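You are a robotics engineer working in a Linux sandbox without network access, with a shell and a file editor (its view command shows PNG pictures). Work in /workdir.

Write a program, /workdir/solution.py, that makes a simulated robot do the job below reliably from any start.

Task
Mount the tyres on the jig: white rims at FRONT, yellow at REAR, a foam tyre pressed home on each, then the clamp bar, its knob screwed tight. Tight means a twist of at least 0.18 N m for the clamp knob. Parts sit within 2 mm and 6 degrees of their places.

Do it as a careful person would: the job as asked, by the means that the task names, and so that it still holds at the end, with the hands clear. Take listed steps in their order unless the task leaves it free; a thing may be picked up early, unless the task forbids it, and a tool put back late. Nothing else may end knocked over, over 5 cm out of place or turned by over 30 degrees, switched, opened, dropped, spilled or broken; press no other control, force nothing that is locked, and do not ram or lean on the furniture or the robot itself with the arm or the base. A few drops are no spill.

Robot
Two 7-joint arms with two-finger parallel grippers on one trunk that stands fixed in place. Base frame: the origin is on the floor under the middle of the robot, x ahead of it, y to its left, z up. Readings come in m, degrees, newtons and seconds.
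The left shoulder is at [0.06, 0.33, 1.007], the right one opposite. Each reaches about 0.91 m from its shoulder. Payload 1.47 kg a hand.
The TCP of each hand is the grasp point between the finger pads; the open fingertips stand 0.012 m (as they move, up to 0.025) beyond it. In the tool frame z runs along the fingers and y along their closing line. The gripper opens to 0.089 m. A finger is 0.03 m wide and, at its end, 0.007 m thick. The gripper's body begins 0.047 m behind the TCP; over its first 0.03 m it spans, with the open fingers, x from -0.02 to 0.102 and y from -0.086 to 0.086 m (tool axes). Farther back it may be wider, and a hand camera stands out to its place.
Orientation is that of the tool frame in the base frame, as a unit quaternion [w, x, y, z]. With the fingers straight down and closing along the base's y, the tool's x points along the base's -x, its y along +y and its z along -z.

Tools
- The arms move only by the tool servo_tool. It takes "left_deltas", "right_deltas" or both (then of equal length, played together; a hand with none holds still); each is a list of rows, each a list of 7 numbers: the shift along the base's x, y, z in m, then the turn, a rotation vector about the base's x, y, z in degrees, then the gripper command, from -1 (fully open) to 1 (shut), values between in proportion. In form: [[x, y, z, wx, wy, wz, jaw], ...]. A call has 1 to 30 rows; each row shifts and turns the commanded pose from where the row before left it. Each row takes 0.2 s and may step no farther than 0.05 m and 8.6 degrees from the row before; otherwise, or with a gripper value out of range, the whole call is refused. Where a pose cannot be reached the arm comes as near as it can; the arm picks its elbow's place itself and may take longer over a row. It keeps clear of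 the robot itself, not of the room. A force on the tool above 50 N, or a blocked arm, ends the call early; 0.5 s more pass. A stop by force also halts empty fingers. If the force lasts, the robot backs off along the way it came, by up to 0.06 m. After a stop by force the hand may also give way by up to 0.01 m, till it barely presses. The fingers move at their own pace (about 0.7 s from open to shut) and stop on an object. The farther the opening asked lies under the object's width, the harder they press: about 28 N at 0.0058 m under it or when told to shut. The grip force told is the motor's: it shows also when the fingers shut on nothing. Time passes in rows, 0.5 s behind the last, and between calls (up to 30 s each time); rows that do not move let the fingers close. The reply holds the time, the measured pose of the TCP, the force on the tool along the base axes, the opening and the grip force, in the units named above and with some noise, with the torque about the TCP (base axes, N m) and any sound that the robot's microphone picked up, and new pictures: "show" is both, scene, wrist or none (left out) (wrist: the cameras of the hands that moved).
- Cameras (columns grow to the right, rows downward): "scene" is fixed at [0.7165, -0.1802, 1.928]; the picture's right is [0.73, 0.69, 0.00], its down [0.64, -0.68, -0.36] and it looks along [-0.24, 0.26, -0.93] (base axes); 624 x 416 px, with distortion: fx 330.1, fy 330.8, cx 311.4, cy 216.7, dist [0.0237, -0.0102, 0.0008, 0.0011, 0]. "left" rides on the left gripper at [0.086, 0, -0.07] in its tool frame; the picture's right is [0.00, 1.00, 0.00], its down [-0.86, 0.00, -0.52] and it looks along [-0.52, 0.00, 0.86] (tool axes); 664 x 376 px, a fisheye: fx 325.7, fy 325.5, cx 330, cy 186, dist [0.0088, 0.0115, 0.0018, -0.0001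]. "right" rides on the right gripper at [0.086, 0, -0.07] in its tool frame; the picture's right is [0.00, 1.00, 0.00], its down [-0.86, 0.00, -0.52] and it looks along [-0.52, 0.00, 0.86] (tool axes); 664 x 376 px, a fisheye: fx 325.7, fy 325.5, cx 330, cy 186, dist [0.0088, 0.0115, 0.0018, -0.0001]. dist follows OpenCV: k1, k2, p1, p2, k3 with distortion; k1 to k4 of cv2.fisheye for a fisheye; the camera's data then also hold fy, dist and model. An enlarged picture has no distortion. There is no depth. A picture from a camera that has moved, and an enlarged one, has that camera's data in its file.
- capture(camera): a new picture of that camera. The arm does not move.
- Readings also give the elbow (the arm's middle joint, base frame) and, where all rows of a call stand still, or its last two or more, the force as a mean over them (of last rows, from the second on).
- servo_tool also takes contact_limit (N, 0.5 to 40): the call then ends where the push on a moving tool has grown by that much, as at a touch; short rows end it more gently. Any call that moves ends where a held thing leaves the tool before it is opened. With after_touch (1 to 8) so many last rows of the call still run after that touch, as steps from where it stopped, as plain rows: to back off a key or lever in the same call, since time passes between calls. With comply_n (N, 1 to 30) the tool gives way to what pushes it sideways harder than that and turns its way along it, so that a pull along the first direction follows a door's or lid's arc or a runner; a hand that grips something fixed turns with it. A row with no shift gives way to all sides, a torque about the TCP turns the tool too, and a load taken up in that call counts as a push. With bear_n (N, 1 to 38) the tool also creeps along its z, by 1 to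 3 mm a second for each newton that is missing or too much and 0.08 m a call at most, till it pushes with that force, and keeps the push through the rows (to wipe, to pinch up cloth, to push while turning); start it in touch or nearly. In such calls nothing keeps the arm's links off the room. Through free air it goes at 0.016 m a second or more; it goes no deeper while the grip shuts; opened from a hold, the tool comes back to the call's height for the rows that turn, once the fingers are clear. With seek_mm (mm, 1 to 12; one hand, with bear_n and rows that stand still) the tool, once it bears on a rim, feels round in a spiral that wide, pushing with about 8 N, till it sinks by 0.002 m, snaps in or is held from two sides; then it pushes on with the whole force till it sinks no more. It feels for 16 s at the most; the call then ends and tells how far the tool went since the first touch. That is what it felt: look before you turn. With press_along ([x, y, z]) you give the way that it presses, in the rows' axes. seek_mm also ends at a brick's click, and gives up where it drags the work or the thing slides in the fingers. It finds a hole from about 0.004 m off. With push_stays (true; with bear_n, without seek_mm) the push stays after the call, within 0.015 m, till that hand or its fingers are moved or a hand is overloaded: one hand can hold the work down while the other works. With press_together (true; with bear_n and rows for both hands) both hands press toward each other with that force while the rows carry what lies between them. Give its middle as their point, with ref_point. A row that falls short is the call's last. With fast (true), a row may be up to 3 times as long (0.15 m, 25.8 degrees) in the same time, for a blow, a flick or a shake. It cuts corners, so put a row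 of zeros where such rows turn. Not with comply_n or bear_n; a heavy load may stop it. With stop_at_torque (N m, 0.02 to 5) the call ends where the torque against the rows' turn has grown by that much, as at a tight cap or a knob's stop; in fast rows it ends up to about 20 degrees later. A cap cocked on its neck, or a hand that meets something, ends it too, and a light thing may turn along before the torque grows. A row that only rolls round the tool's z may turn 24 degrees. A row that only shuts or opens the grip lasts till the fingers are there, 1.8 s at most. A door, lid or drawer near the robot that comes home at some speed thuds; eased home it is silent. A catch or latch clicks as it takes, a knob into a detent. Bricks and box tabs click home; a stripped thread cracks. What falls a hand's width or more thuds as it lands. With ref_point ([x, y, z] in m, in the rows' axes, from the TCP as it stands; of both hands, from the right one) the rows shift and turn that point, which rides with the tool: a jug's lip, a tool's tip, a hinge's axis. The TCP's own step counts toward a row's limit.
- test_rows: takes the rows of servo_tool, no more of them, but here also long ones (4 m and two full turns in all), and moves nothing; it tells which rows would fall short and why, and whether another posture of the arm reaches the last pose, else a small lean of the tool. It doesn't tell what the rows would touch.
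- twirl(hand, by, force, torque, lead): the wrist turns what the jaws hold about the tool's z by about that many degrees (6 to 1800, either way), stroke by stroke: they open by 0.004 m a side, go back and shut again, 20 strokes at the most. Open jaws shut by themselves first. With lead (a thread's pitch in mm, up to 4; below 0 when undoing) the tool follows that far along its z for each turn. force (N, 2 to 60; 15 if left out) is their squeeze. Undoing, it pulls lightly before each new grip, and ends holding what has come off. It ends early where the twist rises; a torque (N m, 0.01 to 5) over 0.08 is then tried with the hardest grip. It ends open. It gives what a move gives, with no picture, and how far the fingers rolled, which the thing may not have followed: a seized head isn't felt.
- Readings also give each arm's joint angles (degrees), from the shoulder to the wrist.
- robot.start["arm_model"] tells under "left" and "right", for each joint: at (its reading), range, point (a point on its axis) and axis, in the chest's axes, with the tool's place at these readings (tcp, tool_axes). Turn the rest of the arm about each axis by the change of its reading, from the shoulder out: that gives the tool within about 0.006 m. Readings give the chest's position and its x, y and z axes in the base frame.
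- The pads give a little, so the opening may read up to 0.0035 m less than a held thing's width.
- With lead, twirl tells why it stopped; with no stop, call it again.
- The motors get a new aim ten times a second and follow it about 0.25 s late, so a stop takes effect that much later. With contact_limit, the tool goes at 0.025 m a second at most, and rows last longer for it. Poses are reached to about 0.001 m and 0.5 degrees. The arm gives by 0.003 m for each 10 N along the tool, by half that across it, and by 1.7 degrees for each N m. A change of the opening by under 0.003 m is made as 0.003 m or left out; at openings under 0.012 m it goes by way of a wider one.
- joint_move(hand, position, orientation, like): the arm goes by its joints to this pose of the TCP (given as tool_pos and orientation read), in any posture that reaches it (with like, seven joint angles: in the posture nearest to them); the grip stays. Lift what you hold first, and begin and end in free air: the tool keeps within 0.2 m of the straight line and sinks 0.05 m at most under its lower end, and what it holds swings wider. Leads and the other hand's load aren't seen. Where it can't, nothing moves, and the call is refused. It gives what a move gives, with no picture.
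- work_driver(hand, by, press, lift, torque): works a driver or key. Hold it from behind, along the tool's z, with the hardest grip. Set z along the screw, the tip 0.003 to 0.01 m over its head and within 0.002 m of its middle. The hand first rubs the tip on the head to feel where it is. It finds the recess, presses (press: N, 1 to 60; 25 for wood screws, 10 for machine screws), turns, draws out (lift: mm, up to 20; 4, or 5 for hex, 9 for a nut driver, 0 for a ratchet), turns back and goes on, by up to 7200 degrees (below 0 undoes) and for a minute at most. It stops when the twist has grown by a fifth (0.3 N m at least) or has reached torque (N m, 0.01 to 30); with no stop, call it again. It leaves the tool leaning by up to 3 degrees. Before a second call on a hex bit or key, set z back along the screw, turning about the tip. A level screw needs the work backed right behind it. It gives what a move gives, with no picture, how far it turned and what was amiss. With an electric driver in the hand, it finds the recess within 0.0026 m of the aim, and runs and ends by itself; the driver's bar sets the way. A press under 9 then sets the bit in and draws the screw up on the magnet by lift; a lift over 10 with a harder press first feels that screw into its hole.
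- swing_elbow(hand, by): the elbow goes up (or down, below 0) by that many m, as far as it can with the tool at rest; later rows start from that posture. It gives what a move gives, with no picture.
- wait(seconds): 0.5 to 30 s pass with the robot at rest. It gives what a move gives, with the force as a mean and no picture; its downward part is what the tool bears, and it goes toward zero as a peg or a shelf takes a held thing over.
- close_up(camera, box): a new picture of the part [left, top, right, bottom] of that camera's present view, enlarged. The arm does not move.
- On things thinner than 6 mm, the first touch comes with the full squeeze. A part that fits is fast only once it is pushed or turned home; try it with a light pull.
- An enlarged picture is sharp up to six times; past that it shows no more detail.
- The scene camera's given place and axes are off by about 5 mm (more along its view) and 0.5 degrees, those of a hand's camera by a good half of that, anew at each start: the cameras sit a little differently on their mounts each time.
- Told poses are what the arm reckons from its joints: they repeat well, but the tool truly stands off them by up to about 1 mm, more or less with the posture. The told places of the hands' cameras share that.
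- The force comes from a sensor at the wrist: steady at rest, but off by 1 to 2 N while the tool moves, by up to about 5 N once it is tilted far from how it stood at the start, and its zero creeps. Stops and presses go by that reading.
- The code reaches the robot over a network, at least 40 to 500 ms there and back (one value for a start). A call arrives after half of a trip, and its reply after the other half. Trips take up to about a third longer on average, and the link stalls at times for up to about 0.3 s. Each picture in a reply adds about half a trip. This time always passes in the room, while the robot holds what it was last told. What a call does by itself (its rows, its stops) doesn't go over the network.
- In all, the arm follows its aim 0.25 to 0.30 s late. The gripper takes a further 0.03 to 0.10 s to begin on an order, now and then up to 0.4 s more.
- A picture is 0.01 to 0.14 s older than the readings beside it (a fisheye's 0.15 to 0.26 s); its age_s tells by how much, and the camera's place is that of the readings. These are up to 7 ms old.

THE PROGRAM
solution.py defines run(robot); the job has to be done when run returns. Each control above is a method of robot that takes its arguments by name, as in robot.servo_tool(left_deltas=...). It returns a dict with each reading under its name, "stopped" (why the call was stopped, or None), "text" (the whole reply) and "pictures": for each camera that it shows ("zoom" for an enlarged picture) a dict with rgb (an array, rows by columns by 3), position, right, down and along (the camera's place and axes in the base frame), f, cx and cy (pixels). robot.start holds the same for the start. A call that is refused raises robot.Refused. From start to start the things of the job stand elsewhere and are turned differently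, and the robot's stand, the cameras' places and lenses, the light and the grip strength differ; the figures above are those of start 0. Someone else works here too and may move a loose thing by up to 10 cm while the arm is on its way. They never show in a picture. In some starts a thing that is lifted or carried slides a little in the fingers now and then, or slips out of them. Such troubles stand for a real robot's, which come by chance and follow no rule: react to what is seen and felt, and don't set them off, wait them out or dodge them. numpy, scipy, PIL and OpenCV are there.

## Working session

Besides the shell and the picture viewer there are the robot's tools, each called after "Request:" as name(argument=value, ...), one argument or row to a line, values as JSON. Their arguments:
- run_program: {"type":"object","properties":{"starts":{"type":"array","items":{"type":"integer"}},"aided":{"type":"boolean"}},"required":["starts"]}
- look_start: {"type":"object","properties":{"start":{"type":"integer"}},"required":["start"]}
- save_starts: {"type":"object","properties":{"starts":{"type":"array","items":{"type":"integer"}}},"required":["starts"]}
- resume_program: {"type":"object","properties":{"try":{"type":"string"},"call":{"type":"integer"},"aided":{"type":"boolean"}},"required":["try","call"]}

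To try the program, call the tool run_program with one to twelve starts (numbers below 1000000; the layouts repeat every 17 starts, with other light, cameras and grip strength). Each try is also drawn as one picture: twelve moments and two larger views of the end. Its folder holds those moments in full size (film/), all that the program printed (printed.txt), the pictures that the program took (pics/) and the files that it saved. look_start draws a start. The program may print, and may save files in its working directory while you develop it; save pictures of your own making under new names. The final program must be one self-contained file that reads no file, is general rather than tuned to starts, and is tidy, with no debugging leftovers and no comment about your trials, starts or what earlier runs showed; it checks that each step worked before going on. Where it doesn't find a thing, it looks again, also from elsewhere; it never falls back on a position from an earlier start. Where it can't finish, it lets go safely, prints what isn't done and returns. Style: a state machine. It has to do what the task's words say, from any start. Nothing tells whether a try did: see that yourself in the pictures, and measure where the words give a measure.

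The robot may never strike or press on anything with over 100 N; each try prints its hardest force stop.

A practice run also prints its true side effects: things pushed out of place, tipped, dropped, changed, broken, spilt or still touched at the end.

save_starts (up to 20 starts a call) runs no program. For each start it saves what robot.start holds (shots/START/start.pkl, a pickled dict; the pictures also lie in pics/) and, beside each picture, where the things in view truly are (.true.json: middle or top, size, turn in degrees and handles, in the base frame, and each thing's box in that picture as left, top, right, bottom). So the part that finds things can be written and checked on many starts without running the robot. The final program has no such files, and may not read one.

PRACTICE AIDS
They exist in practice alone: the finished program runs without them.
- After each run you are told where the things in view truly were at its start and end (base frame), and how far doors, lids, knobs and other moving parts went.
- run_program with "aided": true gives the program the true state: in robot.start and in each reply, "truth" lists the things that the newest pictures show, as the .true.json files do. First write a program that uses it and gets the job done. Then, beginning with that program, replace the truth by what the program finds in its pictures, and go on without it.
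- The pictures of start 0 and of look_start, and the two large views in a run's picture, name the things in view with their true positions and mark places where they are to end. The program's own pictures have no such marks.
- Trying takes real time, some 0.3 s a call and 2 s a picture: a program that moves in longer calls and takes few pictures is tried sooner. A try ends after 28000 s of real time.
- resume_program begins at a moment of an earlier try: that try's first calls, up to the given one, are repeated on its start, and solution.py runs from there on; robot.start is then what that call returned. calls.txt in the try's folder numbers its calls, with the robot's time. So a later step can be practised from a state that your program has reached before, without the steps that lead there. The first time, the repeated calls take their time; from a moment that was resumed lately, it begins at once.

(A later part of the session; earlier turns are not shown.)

Request:
run_program(
  starts=[3,10],
)

```text
start 3: the program ran to its end; ended at 3799 s after 2883 calls; force stops 6, the hardest at 63 N; side effects: none; picture: runs/015_start3/film.png
truly, at the start (base frame, m): white rim middle [0.481, 0.198, 0.833], turned -97.0 degrees; white rim middle [0.618, 0.301, 0.833], turned -18.0 degrees; yellow rim middle [0.611, 0.438, 0.833], turned -55.0 degrees; yellow rim middle [0.466, 0.302, 0.833], turned -61.0 degrees; clamp bar middle [0.416, 0.056, 0.825], turned -89.0 degrees; foam tyre middle [0.487, -0.133, 0.832], turned -113.0 degrees; foam tyre middle [0.481, -0.276, 0.832], turned -123.0 degrees; foam tyre middle [0.617, -0.161, 0.832], turned -67.0 degrees; foam tyre middle [0.602, -0.287, 0.832], turned -85.0 degrees; clamp knob middle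 [0.479, 0.105, 0.83], turned 110.0 degrees; lid middle [0.77, 0.37, 0.983], turned -90.0 degrees; fuel bottle middle [0.77, 0.37, 0.904], turned -90.0 degrees
truly, at the end (base frame, m): white rim middle [0.585, 0.204, 0.845], turned -88.0 degrees; white rim middle [0.585, 0.126, 0.845], turned -29.0 degrees; yellow rim middle [0.585, -0.044, 0.845], turned -28.0 degrees; yellow rim middle [0.585, 0.034, 0.845], turned -89.0 degrees; clamp bar middle [0.585, 0.08, 0.863], turned -90.0 degrees; foam tyre middle [0.585, 0.204, 0.846], turned -111.0 degrees; foam tyre middle [0.585, 0.126, 0.846], turned -124.0 degrees; foam tyre middle [0.585, -0.044, 0.845], turned -62.0 degrees; foam tyre middle [0.585, 0.034, 0.846], turned -86.0 degrees; clamp knob middle [0.585, 0.08, 0.878], turned 7.0 degrees; receiver cover middle [0.455, 0.673, 0.752], turned -85.0 degrees; red plug middle [0.515, -0.743, 0.826], turned -90.0 degrees
truly, parts that move: charger start key slides from 0 (shut) to 2 (open) mm: -0 at the start, -0 to -0 on the way, -0 at the end; charger current dial turns from 0 (shut) to 90 (open) degrees: 0 at the start, 0 to 0 on the way, 0 at the end; front left steering knuckle turns from -18 (shut) to 18 (open) degrees: -0 at the start, -0 to -0 on the way, -0 at the end; front left suspension arm turns from 0 (shut) to 4 (open) degrees: -0 at the start, -0 to -0 on the way, -0 at the end; front left tie rod turns from -20 (shut) to 20 (open) degrees: 0 at the start, 0 to 0 on the way, 0 at the end; front right suspension arm turns from 0 (shut) to 4 (open) degrees: -0 at the start, -0 to -0 on the way, -0 at the end; front right steering knuckle turns from -18 (shut) to 18 (open) degrees: -0 at the start, -0 to -0 on the way, -0 at the end; front belt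 pulley turns from 0 (shut) to 360 (open) degrees: 1.4 at the start, 1.4 to 1.4 on the way, 1.4 at the end
0.9 F[-1.7  0.4 -1.8] Tz-0.02 op37.5 g0.1  ['stops so far: 6, the hardest at 63 N']
     3737.9 l [ 319.8  469.9 1100.4] h-30.0 l0.2 F[-1.7  0.6 -1.9] Tz0.00 op37.5 g0.1  ['stops so far: 6, the hardest at 63 N']
     3740.5 r [ 445.6 -199.9 1137.8] h0.1 l30.7 F[ 0.1 -1.2  2.9] Tz0.09 op70.5 g0.2  ['stops so far: 6, the hardest at 63 N']
     3744.7 r [ 319.1 -471.1 1100.5] h29.8 l0.3 F[-0.3 -1.2  3. ] Tz0.01 op70.5 g0.0  ['stops so far: 6, the hardest at 63 N']
     3746.8 l [ 445.8  360.3 1134.9] h-0.4 l31.0 F[-1.6  0.6 -1.6] Tz-0.04 op37.5 g0.0  ['stops so far: 6, the hardest at 63 N']
     3750.8 l [ 320.7  470.2 1100.6] h-29.8 l0.3 F[-1.5  0.6 -2. ] Tz0.02 op37.5 g0.1  ['stops so far: 6, the hardest at 63 N']
     3754.1 r [ 526.7  -60.  1137.3] h0.4 l30.7 F[-0.2 -0.4  2.7] Tz0.05 op70.5 g0.0  ['stops so far: 6, the hardest at 63 N']
     3759.5 r [ 319.9 -471.4 1100.5] h29.5 l0.2 F[-0.6 -1.3  2.6] Tz0.00 op70.5 g0.0  ['stops so far: 6, the hardest at 63 N']
     3762.4 l [ 526.1  220.  1135.6] h-0.3 l30.7 F[-1.5  0.3 -1.8] Tz-0.02 op37.5 g0.0  ['stops so far: 6, the hardest at 63 N']
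     3767.3 l [ 320.3  470.3 1099.9] h-29.9 l0.0 F[-1.8  0.5 -2.2] Tz0.02 op37.5 g0.1  ['stops so far: 6, the hardest at 63 N']
     3769.8 r [ 524.9 -339.  1136.9] h0.3 l31.0 F[ 0.3 -0.7  2.6] Tz0.06 op70.5 g0.2  ['stops so far: 6, the hardest at 63 N']
     3773.9 r [ 319.2 -470.5 1100.2] h30.0 l0.2 F[-0.7 -1.4  2.6] Tz0.01 op70.5 g0.0  ['stops so far: 6, the hardest at 63 N']
     3776.1 l [ 526.4  501.4 1135.1] h0.3 l31.0 F[-1.5  0.4 -1.9] Tz-0.02 op37.5 g0.0  ['stops so far: 6, the hardest at 63 N']
     3780.6 l [ 367.    79.8 1134.7] h-0.4 l31.1 F[-1.4  0.4 -1.8] Tz-0.03 op37.5 g0.0  ['stops so far: 6, the hardest at 63 N']
     3785.5 l [ 319.5  470.3 1099.6] h-30.0 l0.2 F[-1.5  0.3 -1.7] Tz0.01 op37.5 g0.1  ['stops so far: 6, the hardest at 63 N']
     3788.6 r [ 365.5 -119.8 1137.8] h0.1 l30.7 F[ 0.3 -1.1  2.5] Tz0.10 op70.5 g0.1  ['stops so far: 6, the hardest at 63 N']
     3793.0 r [ 319.5 -470.9 1099.9] h29.7 l0.2 F[-0.4 -1.   2.9] Tz0.01 op70.5 g0.1  ['stops so far: 6, the hardest at 63 N']
     3795.2 l [ 366.6  280.5 1135.4] h0.1 l30.9 F[-1.3  0.5 -1.8] Tz-0.03 op37.5 g0.1  ['stops so far: 6, the hardest at 63 N']
no loose clamp knob is to be found
  LOOSE []
3795 ## FINISH clamp knob on the stud
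     3798.9 l [ 320.4  470.6 1100.4] h-30.1 l0.3 F[-1.4  0.5 -2. ] Tz0.00 op37.5 g0.0  ['stops so far: 6, the hardest at 63 N']
Not done: clamp knob on the stud

start 10: the program ran to its end; ended at 509 s after 269 calls; force stops 0; side effects: none; picture: runs/015_start10/film.png
truly, at the start (base frame, m): white rim middle [0.757, 0.299, 0.833], turned -74.0 degrees; white rim middle [0.601, 0.386, 0.833], turned -38.0 degrees; yellow rim middle [0.761, 0.384, 0.833], turned -85.0 degrees; yellow rim middle [0.667, 0.282, 0.833], turned -56.0 degrees; clamp bar middle [0.594, 0.074, 0.825], turned -91.0 degrees; foam tyre middle [0.58, -0.147, 0.832], turned -90.0 degrees; foam tyre middle [0.597, -0.261, 0.832], turned -59.0 degrees; foam tyre middle [0.75, -0.168, 0.832], turned -94.0 degrees; foam tyre middle [0.742, -0.277, 0.832], turned -127.0 degrees; clamp knob middle [0.654, 0.137, 0.83], turned -126.0 degrees
truly, at the end (base frame, m): white rim middle [0.735, 0.126, 0.845], turned -90.0 degrees; white rim middle [0.735, 0.204, 0.845], turned -30.0 degrees; yellow rim middle [0.735, 0.034, 0.845], turned -90.0 degrees; yellow rim middle [0.735, -0.044, 0.845], turned -30.0 degrees; clamp bar middle [0.736, 0.08, 0.863], turned -90.0 degrees; foam tyre middle [0.735, 0.204, 0.846], turned -85.0 degrees; foam tyre middle [0.735, 0.126, 0.846], turned -58.0 degrees; foam tyre middle [0.735, -0.044, 0.846], turned -94.0 degrees; foam tyre middle [0.735, 0.034, 0.846], turned -127.0 degrees; clamp knob middle [0.654, 0.137, 0.83], turned -126.0 degrees
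truly, parts that move: charger current dial turns from 0 (shut) to 90 (open) degrees: 0 at the start, 0 to 0 on the way, 0 at the end; front left steering knuckle turns from -18 (shut) to 18 (open) degrees: -0 at the start, -0 to -0 on the way, -0 at the end; front left suspension arm turns from 0 (shut) to 4 (open) degrees: -0 at the start, -0 to -0 on the way, -0 at the end; front left tie rod turns from -20 (shut) to 20 (open) degrees: 0 at the start, 0 to 0 on the way, 0 at the end; front right suspension arm turns from 0 (shut) to 4 (open) degrees: -0 at the start, -0 to -0 on the way, -0 at the end; front belt pulley turns from 0 (shut) to 360 (open) degrees: 1.4 at the start, 1.4 to 1.4 on the way, 1.4 at the end; front right steering knuckle turns from -18 (shut) to 18 (open) degrees: -0 at the start, -0 to -0 on the way, -0 at the end
on the row's line, as far along as the tool got"]
  GAP clamp bar 1.9 off [ 0.7 -0.1] snaps 0
427 ## RELEASE clamp bar on the wheels
     428.3 l [735.7  87.2 893.9] h-90.1 l20.6 F[ 0.5 -0.1  0.2] Tz-0.03 op29.7 g0.0  
     429.5 l [735.4  87.6 925.5] h-90.1 l20.6 F[0.3 0.2 0.1] Tz-0.01 op29.7 g0.1  
430 ## CHECK clamp bar on the wheels
  SIGHT clamp bar 0.77 at [734.9  79.9 862.7] ang [ 0.5 -0.  89.8] d [ 0.7 -0.3  2.5] [ 0.5 -0.   0.1]
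  GOAL n9 [-0.2 -0.   0.4] -0.08
CHECK: the clamp bar is not seen in its place
430 ## RECOVER clamp bar on the wheels
     431.4 l [735.4  87.5 925.5] h-90.1 l20.6 F[0.3 0.1 0.1] Tz-0.02 op29.7 g0.0  
     432.6 l [735.4  87.5 925.5] h-90.1 l20.6 F[0.3 0.3 0.5] Tz-0.01 op29.7 g0.1  
433 ## SURVEY clamp bar on the wheels
     436.0 l [ 599.3   82.9 1136.3] h0.3 l30.9 F[0.2 0.4 0.3] Tz-0.04 op29.7 g0.1  
     440.1 l [ 597.5  361.8 1134.7] h-0.0 l31.0 F[ 0.2  0.4 -0.1] Tz-0.04 op29.7 g0.0  
     444.7 l [ 320.   469.9 1100.5] h-30.2 l0.5 F[0.2 0.1 0.1] Tz-0.01 op29.7 g0.0  
     447.8 r [ 596.8 -198.9 1137.3] h-0.0 l30.7 F[-0.3  0.1  0.7] Tz-0.01 op70.3 g0.0  
     452.6 r [ 319.2 -470.2 1100.3] h30.1 l0.3 F[-0.1  0.   0.4] Tz-0.01 op70.3 g0.1  
     455.9 l [ 678.7  221.9 1136.1] h-0.3 l30.9 F[-0.2  0.  -0.3] Tz-0.01 op29.7 g0.1  
     461.1 l [ 319.5  471.  1098.8] h-29.5 l0.0 F[ 0.3  0.2 -0.3] Tz0.00 op29.7 g0.0  
     465.7 r [ 677.   -60.6 1137.8] h-0.1 l30.9 F[-0.4 -0.4  0.4] Tz0.03 op70.3 g0.1  
     472.3 r [ 319.8 -469.  1099.6] h30.3 l0.2 F[-0.4 -0.2  0.4] Tz0.00 op70.3 g0.1  
     476.1 l [ 678.8  501.7 1135.3] h-0.2 l31.3 F[0.3 0.4 0.1] Tz-0.03 op29.7 g0.0  
     481.7 l [ 320.5  469.8 1101.2] h-30.0 l0.5 F[0.2 0.1 0.2] Tz0.00 op29.7 g0.0  
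     484.8 r [ 676.7 -338.6 1138.2] h-0.1 l31.1 F[-0.4 -0.3  0.6] Tz0.03 op70.3 g0.1  
     489.7 r [ 319.5 -469.3 1100.1] h29.9 l0.2 F[-0.3 -0.2  0.2] Tz0.01 op70.3 g0.1  
     492.9 l [ 518.3   82.1 1136. ] h-0.2 l31.1 F[ 0.4  0.5 -0.3] Tz-0.04 op29.7 g0.1  
     496.7 l [ 517.8  283.  1136. ] h-0.2 l31.1 F[ 0.2  0.  -0.2] Tz0.00 op29.7 g0.0  
     500.7 l [ 319.4  469.7 1100.1] h-29.9 l0.1 F[ 0.3 -0.4  0.2] Tz-0.01 op29.7 g0.1  
     504.0 r [ 516.7 -119.3 1138.1] h-0.2 l31.0 F[-0.7 -0.4  0.3] Tz0.03 op70.3 g0.1  
no loose clamp bar is to be found
  LOOSE [('clamp knob', [655.0, 138.0, 823.0])]
504 ## FINISH clamp bar on the wheels
     508.9 r [ 319.5 -471.  1099.3] h29.9 l0.5 F[-0.4 -0.1  0.3] Tz0.01 op70.3 g0.0  
Not done: clamp bar on the wheels; clamp knob on the stud
```

```bash
cd /workdir && cut -c1-230 runs/015_start10/printed.txt | sed -n 1,175p
```

```text
0 ## FIND_JIG white rim on the FRONT outer peg
     4.6 l [ 319.6  469.6 1100.4] h-29.9 l0.3 F[0.2 0.1 0.1] Tz0.00 op88.8 g0.1  
     7.3 r [ 320.1 -470.6 1099.6] h30.0 l0.3 F[ 0.  -0.1  0.1] Tz0.00 op88.8 g0.1  
7 ## CALIBRATE white rim on the FRONT outer peg
     12.3 l [692.5 104.2 946.2] h-60.0 l31.0 F[-0.1  0.2 -0.6] Tz0.00 op88.8 g0.2  
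     15.1 l [695.2  98.6 951.8] h-90.0 l0.4 F[ 0.   0.  -0.1] Tz-0.01 op88.8 g0.1  
     18.9 l [722.3 132.3 951.5] h0.0 l0.0 F[ 0.1  0.  -0.7] Tz0.01 op88.8 g0.0  
     22.8 l [693.9 147.7 950.4] h89.8 l0.1 F[ 0.2  0.  -0.1] Tz-0.01 op88.8 g0.0  
     25.4 l [677.1  79.  948. ] h60.0 l31.1 F[0.2 0.2 0.1] Tz-0.01 op88.8 g0.1  
     30.2 l [697.4  35.6 953. ] h-69.9 l15.2 F[ 0.1 -0.1 -0.2] Tz-0.01 op88.8 g0.1  
     35.1 l [ 318.8  470.  1100.4] h-30.3 l0.3 F[ 0.3 -0.2  0. ] Tz0.00 op88.8 g0.1  
     39.7 r [676.8  46.5 950.4] h59.7 l30.6 F[0. 0. 0.] Tz0.02 op88.8 g0.0  
     42.3 r [645.7  39.3 949.5] h90.1 l0.4 F[-0.1  0.  -0.1] Tz-0.01 op88.8 g0.1  
     46.0 r [666.5   0.1 949.9] h0.0 l0.3 F[-0.2  0.   0.1] Tz-0.01 op88.8 g0.2  
     50.0 r [668.8  -0.6 950.5] h-89.8 l0.0 F[-0.2  0.   0.1] Tz0.00 op88.8 g0.1  
     52.5 r [624.7  50.2 947.1] h-60.0 l30.9 F[-0.3  0.1 -0.1] Tz0.02 op88.8 g0.1  
     57.5 r [664.2 104.6 953.7] h70.0 l15.1 F[-0.2  0.1  0.1] Tz-0.01 op88.8 g0.2  
  CAL left [734.5  80.3 833.6] -0.23 [0.2, -5.57, 1.86, 0.02, 0.28, -0.14]
  CAL right [733.8  80.8 831.2] 0.14 [3.43, -0.2, -0.93, 0.16, 0.15, 0.32]
58 ## SURVEY white rim on the FRONT outer peg
     61.1 r [ 595.6 -199.9 1137.7] h-0.1 l30.7 F[-0.1  0.2  0.1] Tz-0.03 op88.8 g0.0  
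     65.7 r [ 319.8 -469.7 1099.3] h30.0 l0.4 F[ 0.   0.1 -0.2] Tz0.00 op88.8 g0.1  
     69.1 l [ 598.8   82.3 1135.7] h0.3 l30.7 F[-0.5  0.3 -0.2] Tz-0.02 op88.8 g0.1  
     73.5 l [ 597.5  363.1 1135.5] h0.2 l30.9 F[ 0.   0.3 -0.2] Tz-0.02 op88.8 g0.0  
  LOOSE [('foam tyre', [579.0, -146.0, 820.0]), ('foam tyre', [596.0, -260.0, 820.0]), ('foam tyre', [748.0, -166.0, 820.0]), ('foam tyre', [741.0, -275.0, 819.0]), ('yellow rim', [668.0, 284.0, 822.0]), ('white rim', [758.0, 301.
74 ## CHOOSE white rim on the FRONT outer peg
  PLAN left cost 1.7 part [602.2 387.3 820.2] lean 0 h -98>-90
74 ## APPROACH white rim on the FRONT outer peg
     80.3 l [601.9 386.8 921.9] h-98.4 l0.6 F[-0.2 -0.3  0.1] Tz-0.01 op58.0 g0.1  
  SIGHT white rim 0.03 at [609.4 387.5 822.7] ang [-0.3 -1.  23. ] d [7.2 0.2 2.5] [-0.1 -0.4  1.3]
80 ## CHOOSE white rim on the FRONT outer peg
  PLAN left cost 1.7 part [657.3 357.8 822.7] lean 0 h -93>-90
80 ## APPROACH white rim on the FRONT outer peg
     85.5 l [657.5 358.3 922.6] h-92.8 l0.3 F[-0.2  0.6 -0.2] Tz0.00 op58.0 g0.0  
  SIGHT white rim 0.20 at [659.9 359.1 821. ] ang [ 0.3 -0.7 28. ] d [ 2.6  1.2 -1.7] [ 0.6 -0.6  0.9]
86 ## CHOOSE white rim on the FRONT outer peg
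  PLAN left cost 1.7 part [672.8 350.1 822.3] lean 0 h -92>-90
86 ## APPROACH white rim on the FRONT outer peg
     91.4 l [672.6 350.6 923. ] h-92.3 l0.4 F[ 0.2  0.1 -0.1] Tz0.01 op58.0 g0.1  
  SIGHT white rim 0.95 at [673.  349.7 822.2] ang [-0.3 -0.1 27.9] d [ 0.2 -0.4 -0.1] [-0.1 -0.  -0. ]
91 ## GRASP white rim on the FRONT outer peg
     96.6 l [672.4 349.3 922.6] h-92.2 l0.6 F[0.1 0.2 0.1] Tz0.00 op58.0 g0.0  
     100.6 l [672.8 349.4 849.1] h-92.1 l0.2 F[-0.3  0.4  0.1] Tz0.00 op58.0 g0.0  
  SIGHT white rim 0.88 at [672.7 350.1 822.4] ang [-0.3 -0.2 27.8] d [-0.3  0.4  0.1] [ 0.  -0.1 -0.1]
     102.6 l [672.8 349.4 849.4] h-91.7 l0.2 F[0.  0.2 0. ] Tz0.00 op50.1 g27.9  
103 ## CARRY white rim on the FRONT outer peg
     104.0 l [673.  349.7 922.9] h-92.2 l0.6 F[-0.2  0.1 -0.5] Tz0.00 op50.1 g27.7  
     106.2 l [735.2 204.8 922.4] h-90.4 l0.3 F[-0.1  0.2  0. ] Tz-0.01 op50.1 g28.2  
  SIGHT white rim 0.87 at [734.  205.6 895.3] ang [-0.6 -0.  29.1] d [-1.1  0.3 -0. ] [ 0.1  0.2 -0. ]
  GOAL n5 [-1.1 -0.1  0.2] 0.06
106 ## SEAT white rim on the FRONT outer peg
     108.2 l [734.9 203.7 886.8] h-89.8 l0.4 F[ 0.2  0.1 -0.4] Tz0.00 op50.1 g27.8  
  SIGHT white rim 0.87 at [734.5 204.8 860. ] ang [ 0.1 -0.1 29.7] d [ 0.8 -0.   0.3] [-0.  -0.1  0. ]
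  GOAL n5 [-0.7 -0.1  0.3] 0.07
     110.0 l [734.9 203.7 886.8] h-89.4 l0.5 F[ 0.  -0.3  0. ] Tz0.00 op50.1 g27.9  
     111.2 l [734.  202.3 887.1] h-89.8 l0.6 F[ 0.3  0.  -0.3] Tz0.00 op50.1 g27.8  
     112.5 l [735.2 203.9 886.3] h-89.3 l0.3 F[0.2 0.2 0. ] Tz0.00 op50.1 g27.9  
     113.7 l [735.3 203.9 887.2] h-89.8 l0.5 F[-0.1  0.2  0.1] Tz-0.01 op50.1 g27.6  
     117.5 l [735.4 203.4 861.6] h-89.8 l0.3 F[ 0.  -0.2  0.5] Tz0.00 op50.1 g28.5 stopped in row 14 (left hand): the force on the tool changed by as much as was asked; the commanded pose now lies on the row's line, as far along a
  GAP white rim 0.9 off [ 0.7 -0.1] snaps 0
118 ## RELEASE white rim on the FRONT outer peg
     118.7 l [735.4 203.4 861.5] h-89.8 l0.1 F[-1.1  0.2  2.5] Tz0.00 op50.1 g28.2  
     120.4 l [735.3 203.4 860.6] h-89.8 l0.1 F[0.  0.4 0.2] Tz0.00 op58.0 g0.3  
     121.7 l [735.6 203.1 922.6] h-89.8 l0.1 F[-0.2  0.2  0.1] Tz-0.02 op58.0 g0.0  
122 ## CHECK white rim on the FRONT outer peg
  SIGHT white rim 0.88 at [734.5 204.2 834.5] ang [-0.4 -0.1 29.8] d [ 0.3 -0.2  0.5] [-0.4 -0.1 -0.1]
  GOAL n5 [-1.  -0.1  0.2] 0.05
122 ## CHOOSE white rim on the FRONT inner peg
  PLAN left cost 3.1 part [757.9 300.5 821.8] lean 10 h -66>-83
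122 ## APPROACH white rim on the FRONT inner peg
     124.7 l [757.3 303.7 925. ] h-65.9 l10.2 F[-0.4  0.3 -0.2] Tz0.00 op58.0 g0.0  
  SIGHT white rim 0.96 at [756.4 299.2 822.6] ang [ -0.3  -0.2 -13.9] d [-1.5 -1.3  0.8] [ 0.2 -0.4 -0.4]
125 ## GRASP white rim on the FRONT inner peg
     129.1 l [754.8 301.3 925.2] h-66.7 l10.4 F[-0.5  0.2 -0.1] Tz0.00 op58.0 g0.0  
     133.1 l [754.9 301.2 852.9] h-66.5 l10.3 F[-0.1 -0.1 -0.5] Tz0.00 op58.0 g0.1  
  SIGHT white rim 0.95 at [756.2 299.  822.9] ang [ -0.2  -0.4 -13.9] d [-0.2 -0.2  0.2] [ 0.  -0.1  0. ]
     135.6 l [755.  301.1 853.3] h-66.7 l10.4 F[ 0.  -0.4 -0.1] Tz0.01 op49.6 g27.7  
136 ## CARRY white rim on the FRONT inner peg
     137.0 l [755.6 301.6 924.7] h-66.1 l10.3 F[0.  0.2 0.1] Tz-0.02 op49.6 g27.8  
     139.3 l [734.  128.4 924.9] h-82.8 l10.2 F[-0.2  0.2 -0.6] Tz-0.01 op49.6 g28.2  
  SIGHT white rim 0.84 at [733.7 126.6 894.4] ang [ -0.2  -0.  -30.2] d [-0.9  0.4 -0.1] [-0.1  0.1 -0.1]
  GOAL n6 [-0.2  0.1  0.3] -0.05
139 ## SEAT white rim on the FRONT inner peg
     141.4 l [734.6 128.3 890.2] h-82.8 l9.6 F[-0.3  0.3 -0.4] Tz0.01 op49.6 g28.0  
  SIGHT white rim 0.86 at [734.5 127.5 859.7] ang [  0.5  -0.4 -31.9] d [0.1 0.6 0. ] [ 0.1 -0.2 -1.8]
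  GOAL n5 [-0.5  0.3  0.3] -0.01
     143.2 l [735.  127.7 890.8] h-81.3 l10.1 F[-0.2  0.  -0.4] Tz0.01 op49.6 g27.9  
     144.4 l [733.9 127.3 890.1] h-80.8 l10.1 F[-0.5 -0.2 -0.5] Tz0.01 op49.6 g28.0  
     145.6 l [735.1 127.7 890.8] h-81.3 l10.1 F[-0.3  0.  -0.5] Tz0.00 op49.6 g28.1  
     146.8 l [734.1 127.9 890.5] h-81.2 l10.1 F[ 0.   0.1 -0.2] Tz0.00 op49.6 g27.5  
     150.3 l [734.8 127.9 865.4] h-80.7 l10.4 F[-0.4 -0.9  5.7] Tz0.00 op49.6 g28.2  
  GAP white rim 1.0 off [ 0.5 -0. ] snaps 0
150 ## RELEASE white rim on the FRONT inner peg
     151.7 l [734.9 127.9 865.4] h-80.7 l10.4 F[-0.2  0.   3.6] Tz0.01 op49.6 g27.8  
     152.9 l [734.6 128.2 865.4] h-80.7 l10.4 F[ 0.9 -1.   2.6] Tz0.02 op49.6 g28.3  
     154.5 l [734.4 128.2 863.6] h-80.7 l10.4 F[-0.2  0.   0. ] Tz0.00 op58.8 g0.0  
     156.0 l [734.2 127.8 925.7] h-80.7 l10.4 F[-0.3  0.2 -0.5] Tz-0.02 op58.8 g0.0  
156 ## CHECK white rim on the FRONT inner peg
  SIGHT white rim 0.92 at [734.4 126.2 834.5] ang [ -0.2  -0.2 -29.8] d [ 0.2 -0.5  0.7] [-0.2 -0.2  0.4]
  GOAL n12 [-0.5 -0.3 -0.1] -0.11
156 ## CHOOSE yellow rim on the REAR inner peg
  PLAN left cost 6.1 part [761.4 384.9 822. ] lean 20 h -47>-53
156 ## APPROACH yellow rim on the REAR inner peg
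     160.0 l [758.2 389.  925.8] h-47.4 l20.0 F[ 0.   0.3 -0.4] Tz-0.02 op58.8 g0.1  
  SIGHT yellow rim 0.98 at [760.7 384.1 822.6] ang [ -0.2  -0.3 -24.7] d [-0.7 -0.8  0.6] [-0.1 -0.3  0.2]
160 ## GRASP yellow rim on the REAR inner peg
     164.5 l [757.1 387.3 926.7] h-47.5 l19.9 F[-0.2 -0.3 -0.4] Tz0.01 op58.8 g0.0  
     168.5 l [757.1 387.3 854.4] h-47.0 l20.6 F[-0.1  0.2 -0.7] Tz0.00 op58.8 g0.1  
  SIGHT yellow rim 0.98 at [760.5 384.  822.5] ang [  0.   -0.4 -24.7] d [-0.2 -0.1 -0.1] [ 0.2 -0.  -0.1]
     170.5 l [757.  386.9 854.7] h-47.0 l20.6 F[ 0.2  0.1 -0.6] Tz-0.02 op49.6 g28.0  
170 ## CARRY yellow rim on the REAR inner peg
     171.9 l [757.5 387.5 926.8] h-47.0 l20.6 F[ 0.   0.5 -0.3] Tz-0.02 op49.6 g28.0  
     175.2 l [731.1  38.2 926.7] h-52.8 l20.2 F[ 0.3  0.3 -0.5] Tz-0.03 op49.6 g27.7  
  SIGHT yellow rim 0.96 at [733.   37.2 893.6] ang [  1.8   0.8 -31.8] d [-1.2  2.1 -0.9] [ 1.6  1.  -1.3]
  GOAL n7 [0.1 0.6 0.1] -0.00
175 ## SEAT yellow rim on the REAR inner peg
     177.2 l [732.3  37.  892.5] h-51.0 l21.7 F[ 0.3  0.3 -0.5] Tz-0.02 op49.6 g28.3  
  SIGHT yellow rim 0.96 at [734.3  34.7 859.6] ang [  0.3   0.3 -30.3] d [-0.3 -0.5  0.1] [-0.1  0.  -0.1]
  GOAL n3 [-0.3  0.3  0.1] -0.04
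     179.0 l [732.2  37.  892.8] h-50.9 l22.1 F[ 0.1  0.4 -0.3] Tz-0.02 op49.6 g27.8  
     180.2 l [731.6  36.7 892.2] h-51.1 l22.3 F[ 0.5  0.5 -0.2] Tz-0.04 op49.6 g27.8  
     181.3 l [731.6  36.6 892.2] h-51.1 l22.3 F[ 0.3  0.8 -0.3] Tz-0.03 op49.6 g28.1  
     182.5 l [732.4  37.6 892.9] h-51.1 l21.8 F[-0.1  0.2  0. ] Tz0.00 op49.6 g27.9  
     186.2 l [732.   36.9 867.6] h-51.2 l22.5 F[-1.2 -1.   4.9] Tz0.02 op49.6 g28.2  
  GAP yellow rim 1.1 off [ 0.4 -0.2] snaps 0
186 ## RELEASE yellow rim on the REAR inner peg
     187.4 l [732.   36.9 867.6] h-51.2 l22.5 F[-0.6 -1.   3.8] Tz0.00 op49.6 g27.3  
     188.6 l [732.   36.9 867.6] h-51.2 l22.5 F[-0.2 -1.3  2.7] Tz0.00 op49.6 g28.0  
     190.2 l [732.3  37.3 865.9] h-51.2 l22.3 F[ 0.   0.1 -0.2] Tz-0.01 op58.8 g0.1  
     191.5 l [732.3  37.4 926.1] h-51.2 l22.3 F[ 0.4  0.2 -0.3] Tz-0.02 op58.8 g0.0  
192 ## CHECK yellow rim on the REAR inner peg
  SIGHT yellow rim 0.98 at [734.3  34.5 835.7] ang [  0.   -0.2 -30.2] d [ 0.4 -0.   1.9] [ 0.  -0.2  0. ]
  GOAL n11 [-0.3  0.1  1.1] -0.01
192 ## CHOOSE yellow rim on the REAR outer peg
  PLAN left cost 6.1 part [667.9 283.6 822. ] lean 20 h -71>-45
192 ## APPROACH yellow rim on the REAR outer peg
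     195.2 l [665.9 288.5 927.2] h-70.7 l20.6 F[-0.1 -0.1 -0.2] Tz0.00 op58.8 g0.2  
  SIGHT yellow rim 0.98 at [666.7 282.3 822.3] ang [-0.2 -0.3  3.4] d [-1.2 -1.3  0.3] [ 0.2 -0.4 -0.6]
195 ## GRASP yellow rim on the REAR outer peg
     199.1 l [665.1 286.  926.1] h-71.7 l20.0 F[ 0.3 -0.1 -0.4] Tz-0.02 op58.8 g0.0  
     203.0 l [665.4 288.  854.2] h-71.8 l20.0 F[ 0.3  0.2 -0.1] Tz-0.02 op58.8 g0.0  
  SIGHT yellow rim 0.96 at [666.2 282.6 822.3] ang [-0.  -0.4  3.4] d [-0.5  0.4 -0.1] [ 0.2 -0.1 -0. ]
     205.2 l [665.4 288.  854.5] h-71.8 l20.0 F[0.5 0.4 0.5] Tz-0.03 op50.1 g28.1  
205 ## CARRY yellow rim on the REAR outer peg
     206.7 l [665.  286.5 927.2] h-71.2 l20.5 F[ 0.1 -0.3 -0.4] Tz0.00 op50.1 g27.8  
     209.9 l [730.8 -41.2 925.5] h-45.4 l20.0 F[ 0.1  0.3 -0.3] Tz-0.01 op50.1 g27.5  
  SIGHT yellow rim 0.96 at [735.1 -44.6 893.4] ang [ 0.1  0.  29.7] d [1.4 1.2 0.1] [ 0.2  0.1 -0. ]
  GOAL n0 [0. 0. 0.] 0.00
210 ## SEAT yellow rim on the REAR outer peg
     212.0 l [730.1 -40.4 891.4] h-45.4 l20.0 F[ 0.2 -0.1 -0.1] Tz-0.01 op50.1 g28.1  
  SIGHT yellow rim 0.96 at [734.2 -43.9 859. ] ang [ 0.1  0.1 29.7] d [-0.2 -0.1 -0.2] [-0.   0.1  0. ]
  GOAL n0 [0. 0. 0.] 0.00
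     213.7 l [729.9 -40.6 892.7] h-45.4 l20.0 F[-0.1  0.3  0. ] Tz-0.01 op50.1 g28.1  
     214.9 l [728.9 -40.1 891.4] h-45.0 l20.6 F[ 0.2 -0.1 -0.5] Tz-0.01 op50.1 g28.0  
     216.1 l [730.2 -40.8 892.7] h-45.4 l20.0 F[-0.2  0.  -0.3] Tz0.02 op50.1 g28.2  
     217.2 l [730.3 -40.6 891. ] h-45.4 l20.0 F[-0.1 -0.1 -0.1] Tz0.01 op50.1 g28.0  
     220.6 l [730.3 -40.6 866.7] h-45.5 l20.3 F[-1.7  1.5  4.6] Tz0.00 op50.1 g27.4  
  GAP yellow rim 0.8 off [ 0.6 -0.1] snaps 0
221 ## RELEASE yellow rim on the REAR outer peg
     221.9 l [730.3 -40.6 866.7] h-45.5 l20.3 F[-1.6  1.2  3.8] Tz0.00 op50.1 g27.7  
     223.1 l [730.3 -40.6 866.7] h-45.5 l20.2 F[-0.9  1.2  2.8] Tz-0.02 op50.1 g27.3  
     224.7 l [730.2 -40.4 865.3] h-45.5 l20.2 F[0. 0. 0.] Tz0.01 op58.8 g0.1  
     226.1 l [729.2 -40.2 926.8] h-45.5 l20.3 F[0.1 0.2 0.3] Tz-0.01 op58.8 g0.1  
226 ## CHECK yellow rim on the REAR outer peg
  SIGHT yellow rim 0.98 at [734.6 -43.9 834.4] ang [ 0.2 -0.1 29.6] d [0.6 0.1 0.8] [ 0.2 -0.1 -0.1]
  GOAL n7 [-0.   0.6  0.1] -0.00
226 ## CHOOSE foam tyre on the FRONT outer rim
  PLAN left cost 2.7 part [ 578.8 -145.7  820. ] lean 10 h -90>-90
226 ## APPROACH foam tyre on the FRONT outer rim
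     231.0 l [ 579.  -143.5  921.8] h-90.2 l10.0 F[ 0.   0.1 -0.1] Tz0.00 op69.7 g0.1  
  SIGHT foam tyre 0.79 at [ 579.4 -146.3  822.3] ang [-0.2 -0.3 -3.2] d [ 0.6 -0.6  2.4] [ 0.1  0.1 -0. ]
231 ## GRASP foam tyre on the FRONT outer rim
     235.1 l [ 579.2 -144.2  921.6] h-90.2 l10.0 F[0.2 0.4 0. ] Tz-0.01 op69.7 g0.1  
     239.1 l [ 579.1 -143.9  849.4] h-90.4 l10.4 F[ 0.3 -0.1 -0.1] Tz-0.01 op69.7 g0.1  
  SIGHT foam tyre 0.75 at [ 579.3 -146.3  822.5] ang [-0.2 -0.2 -3.3] d [-0.1  0.   0.1] [-0.1  0.1 -0. ]
```

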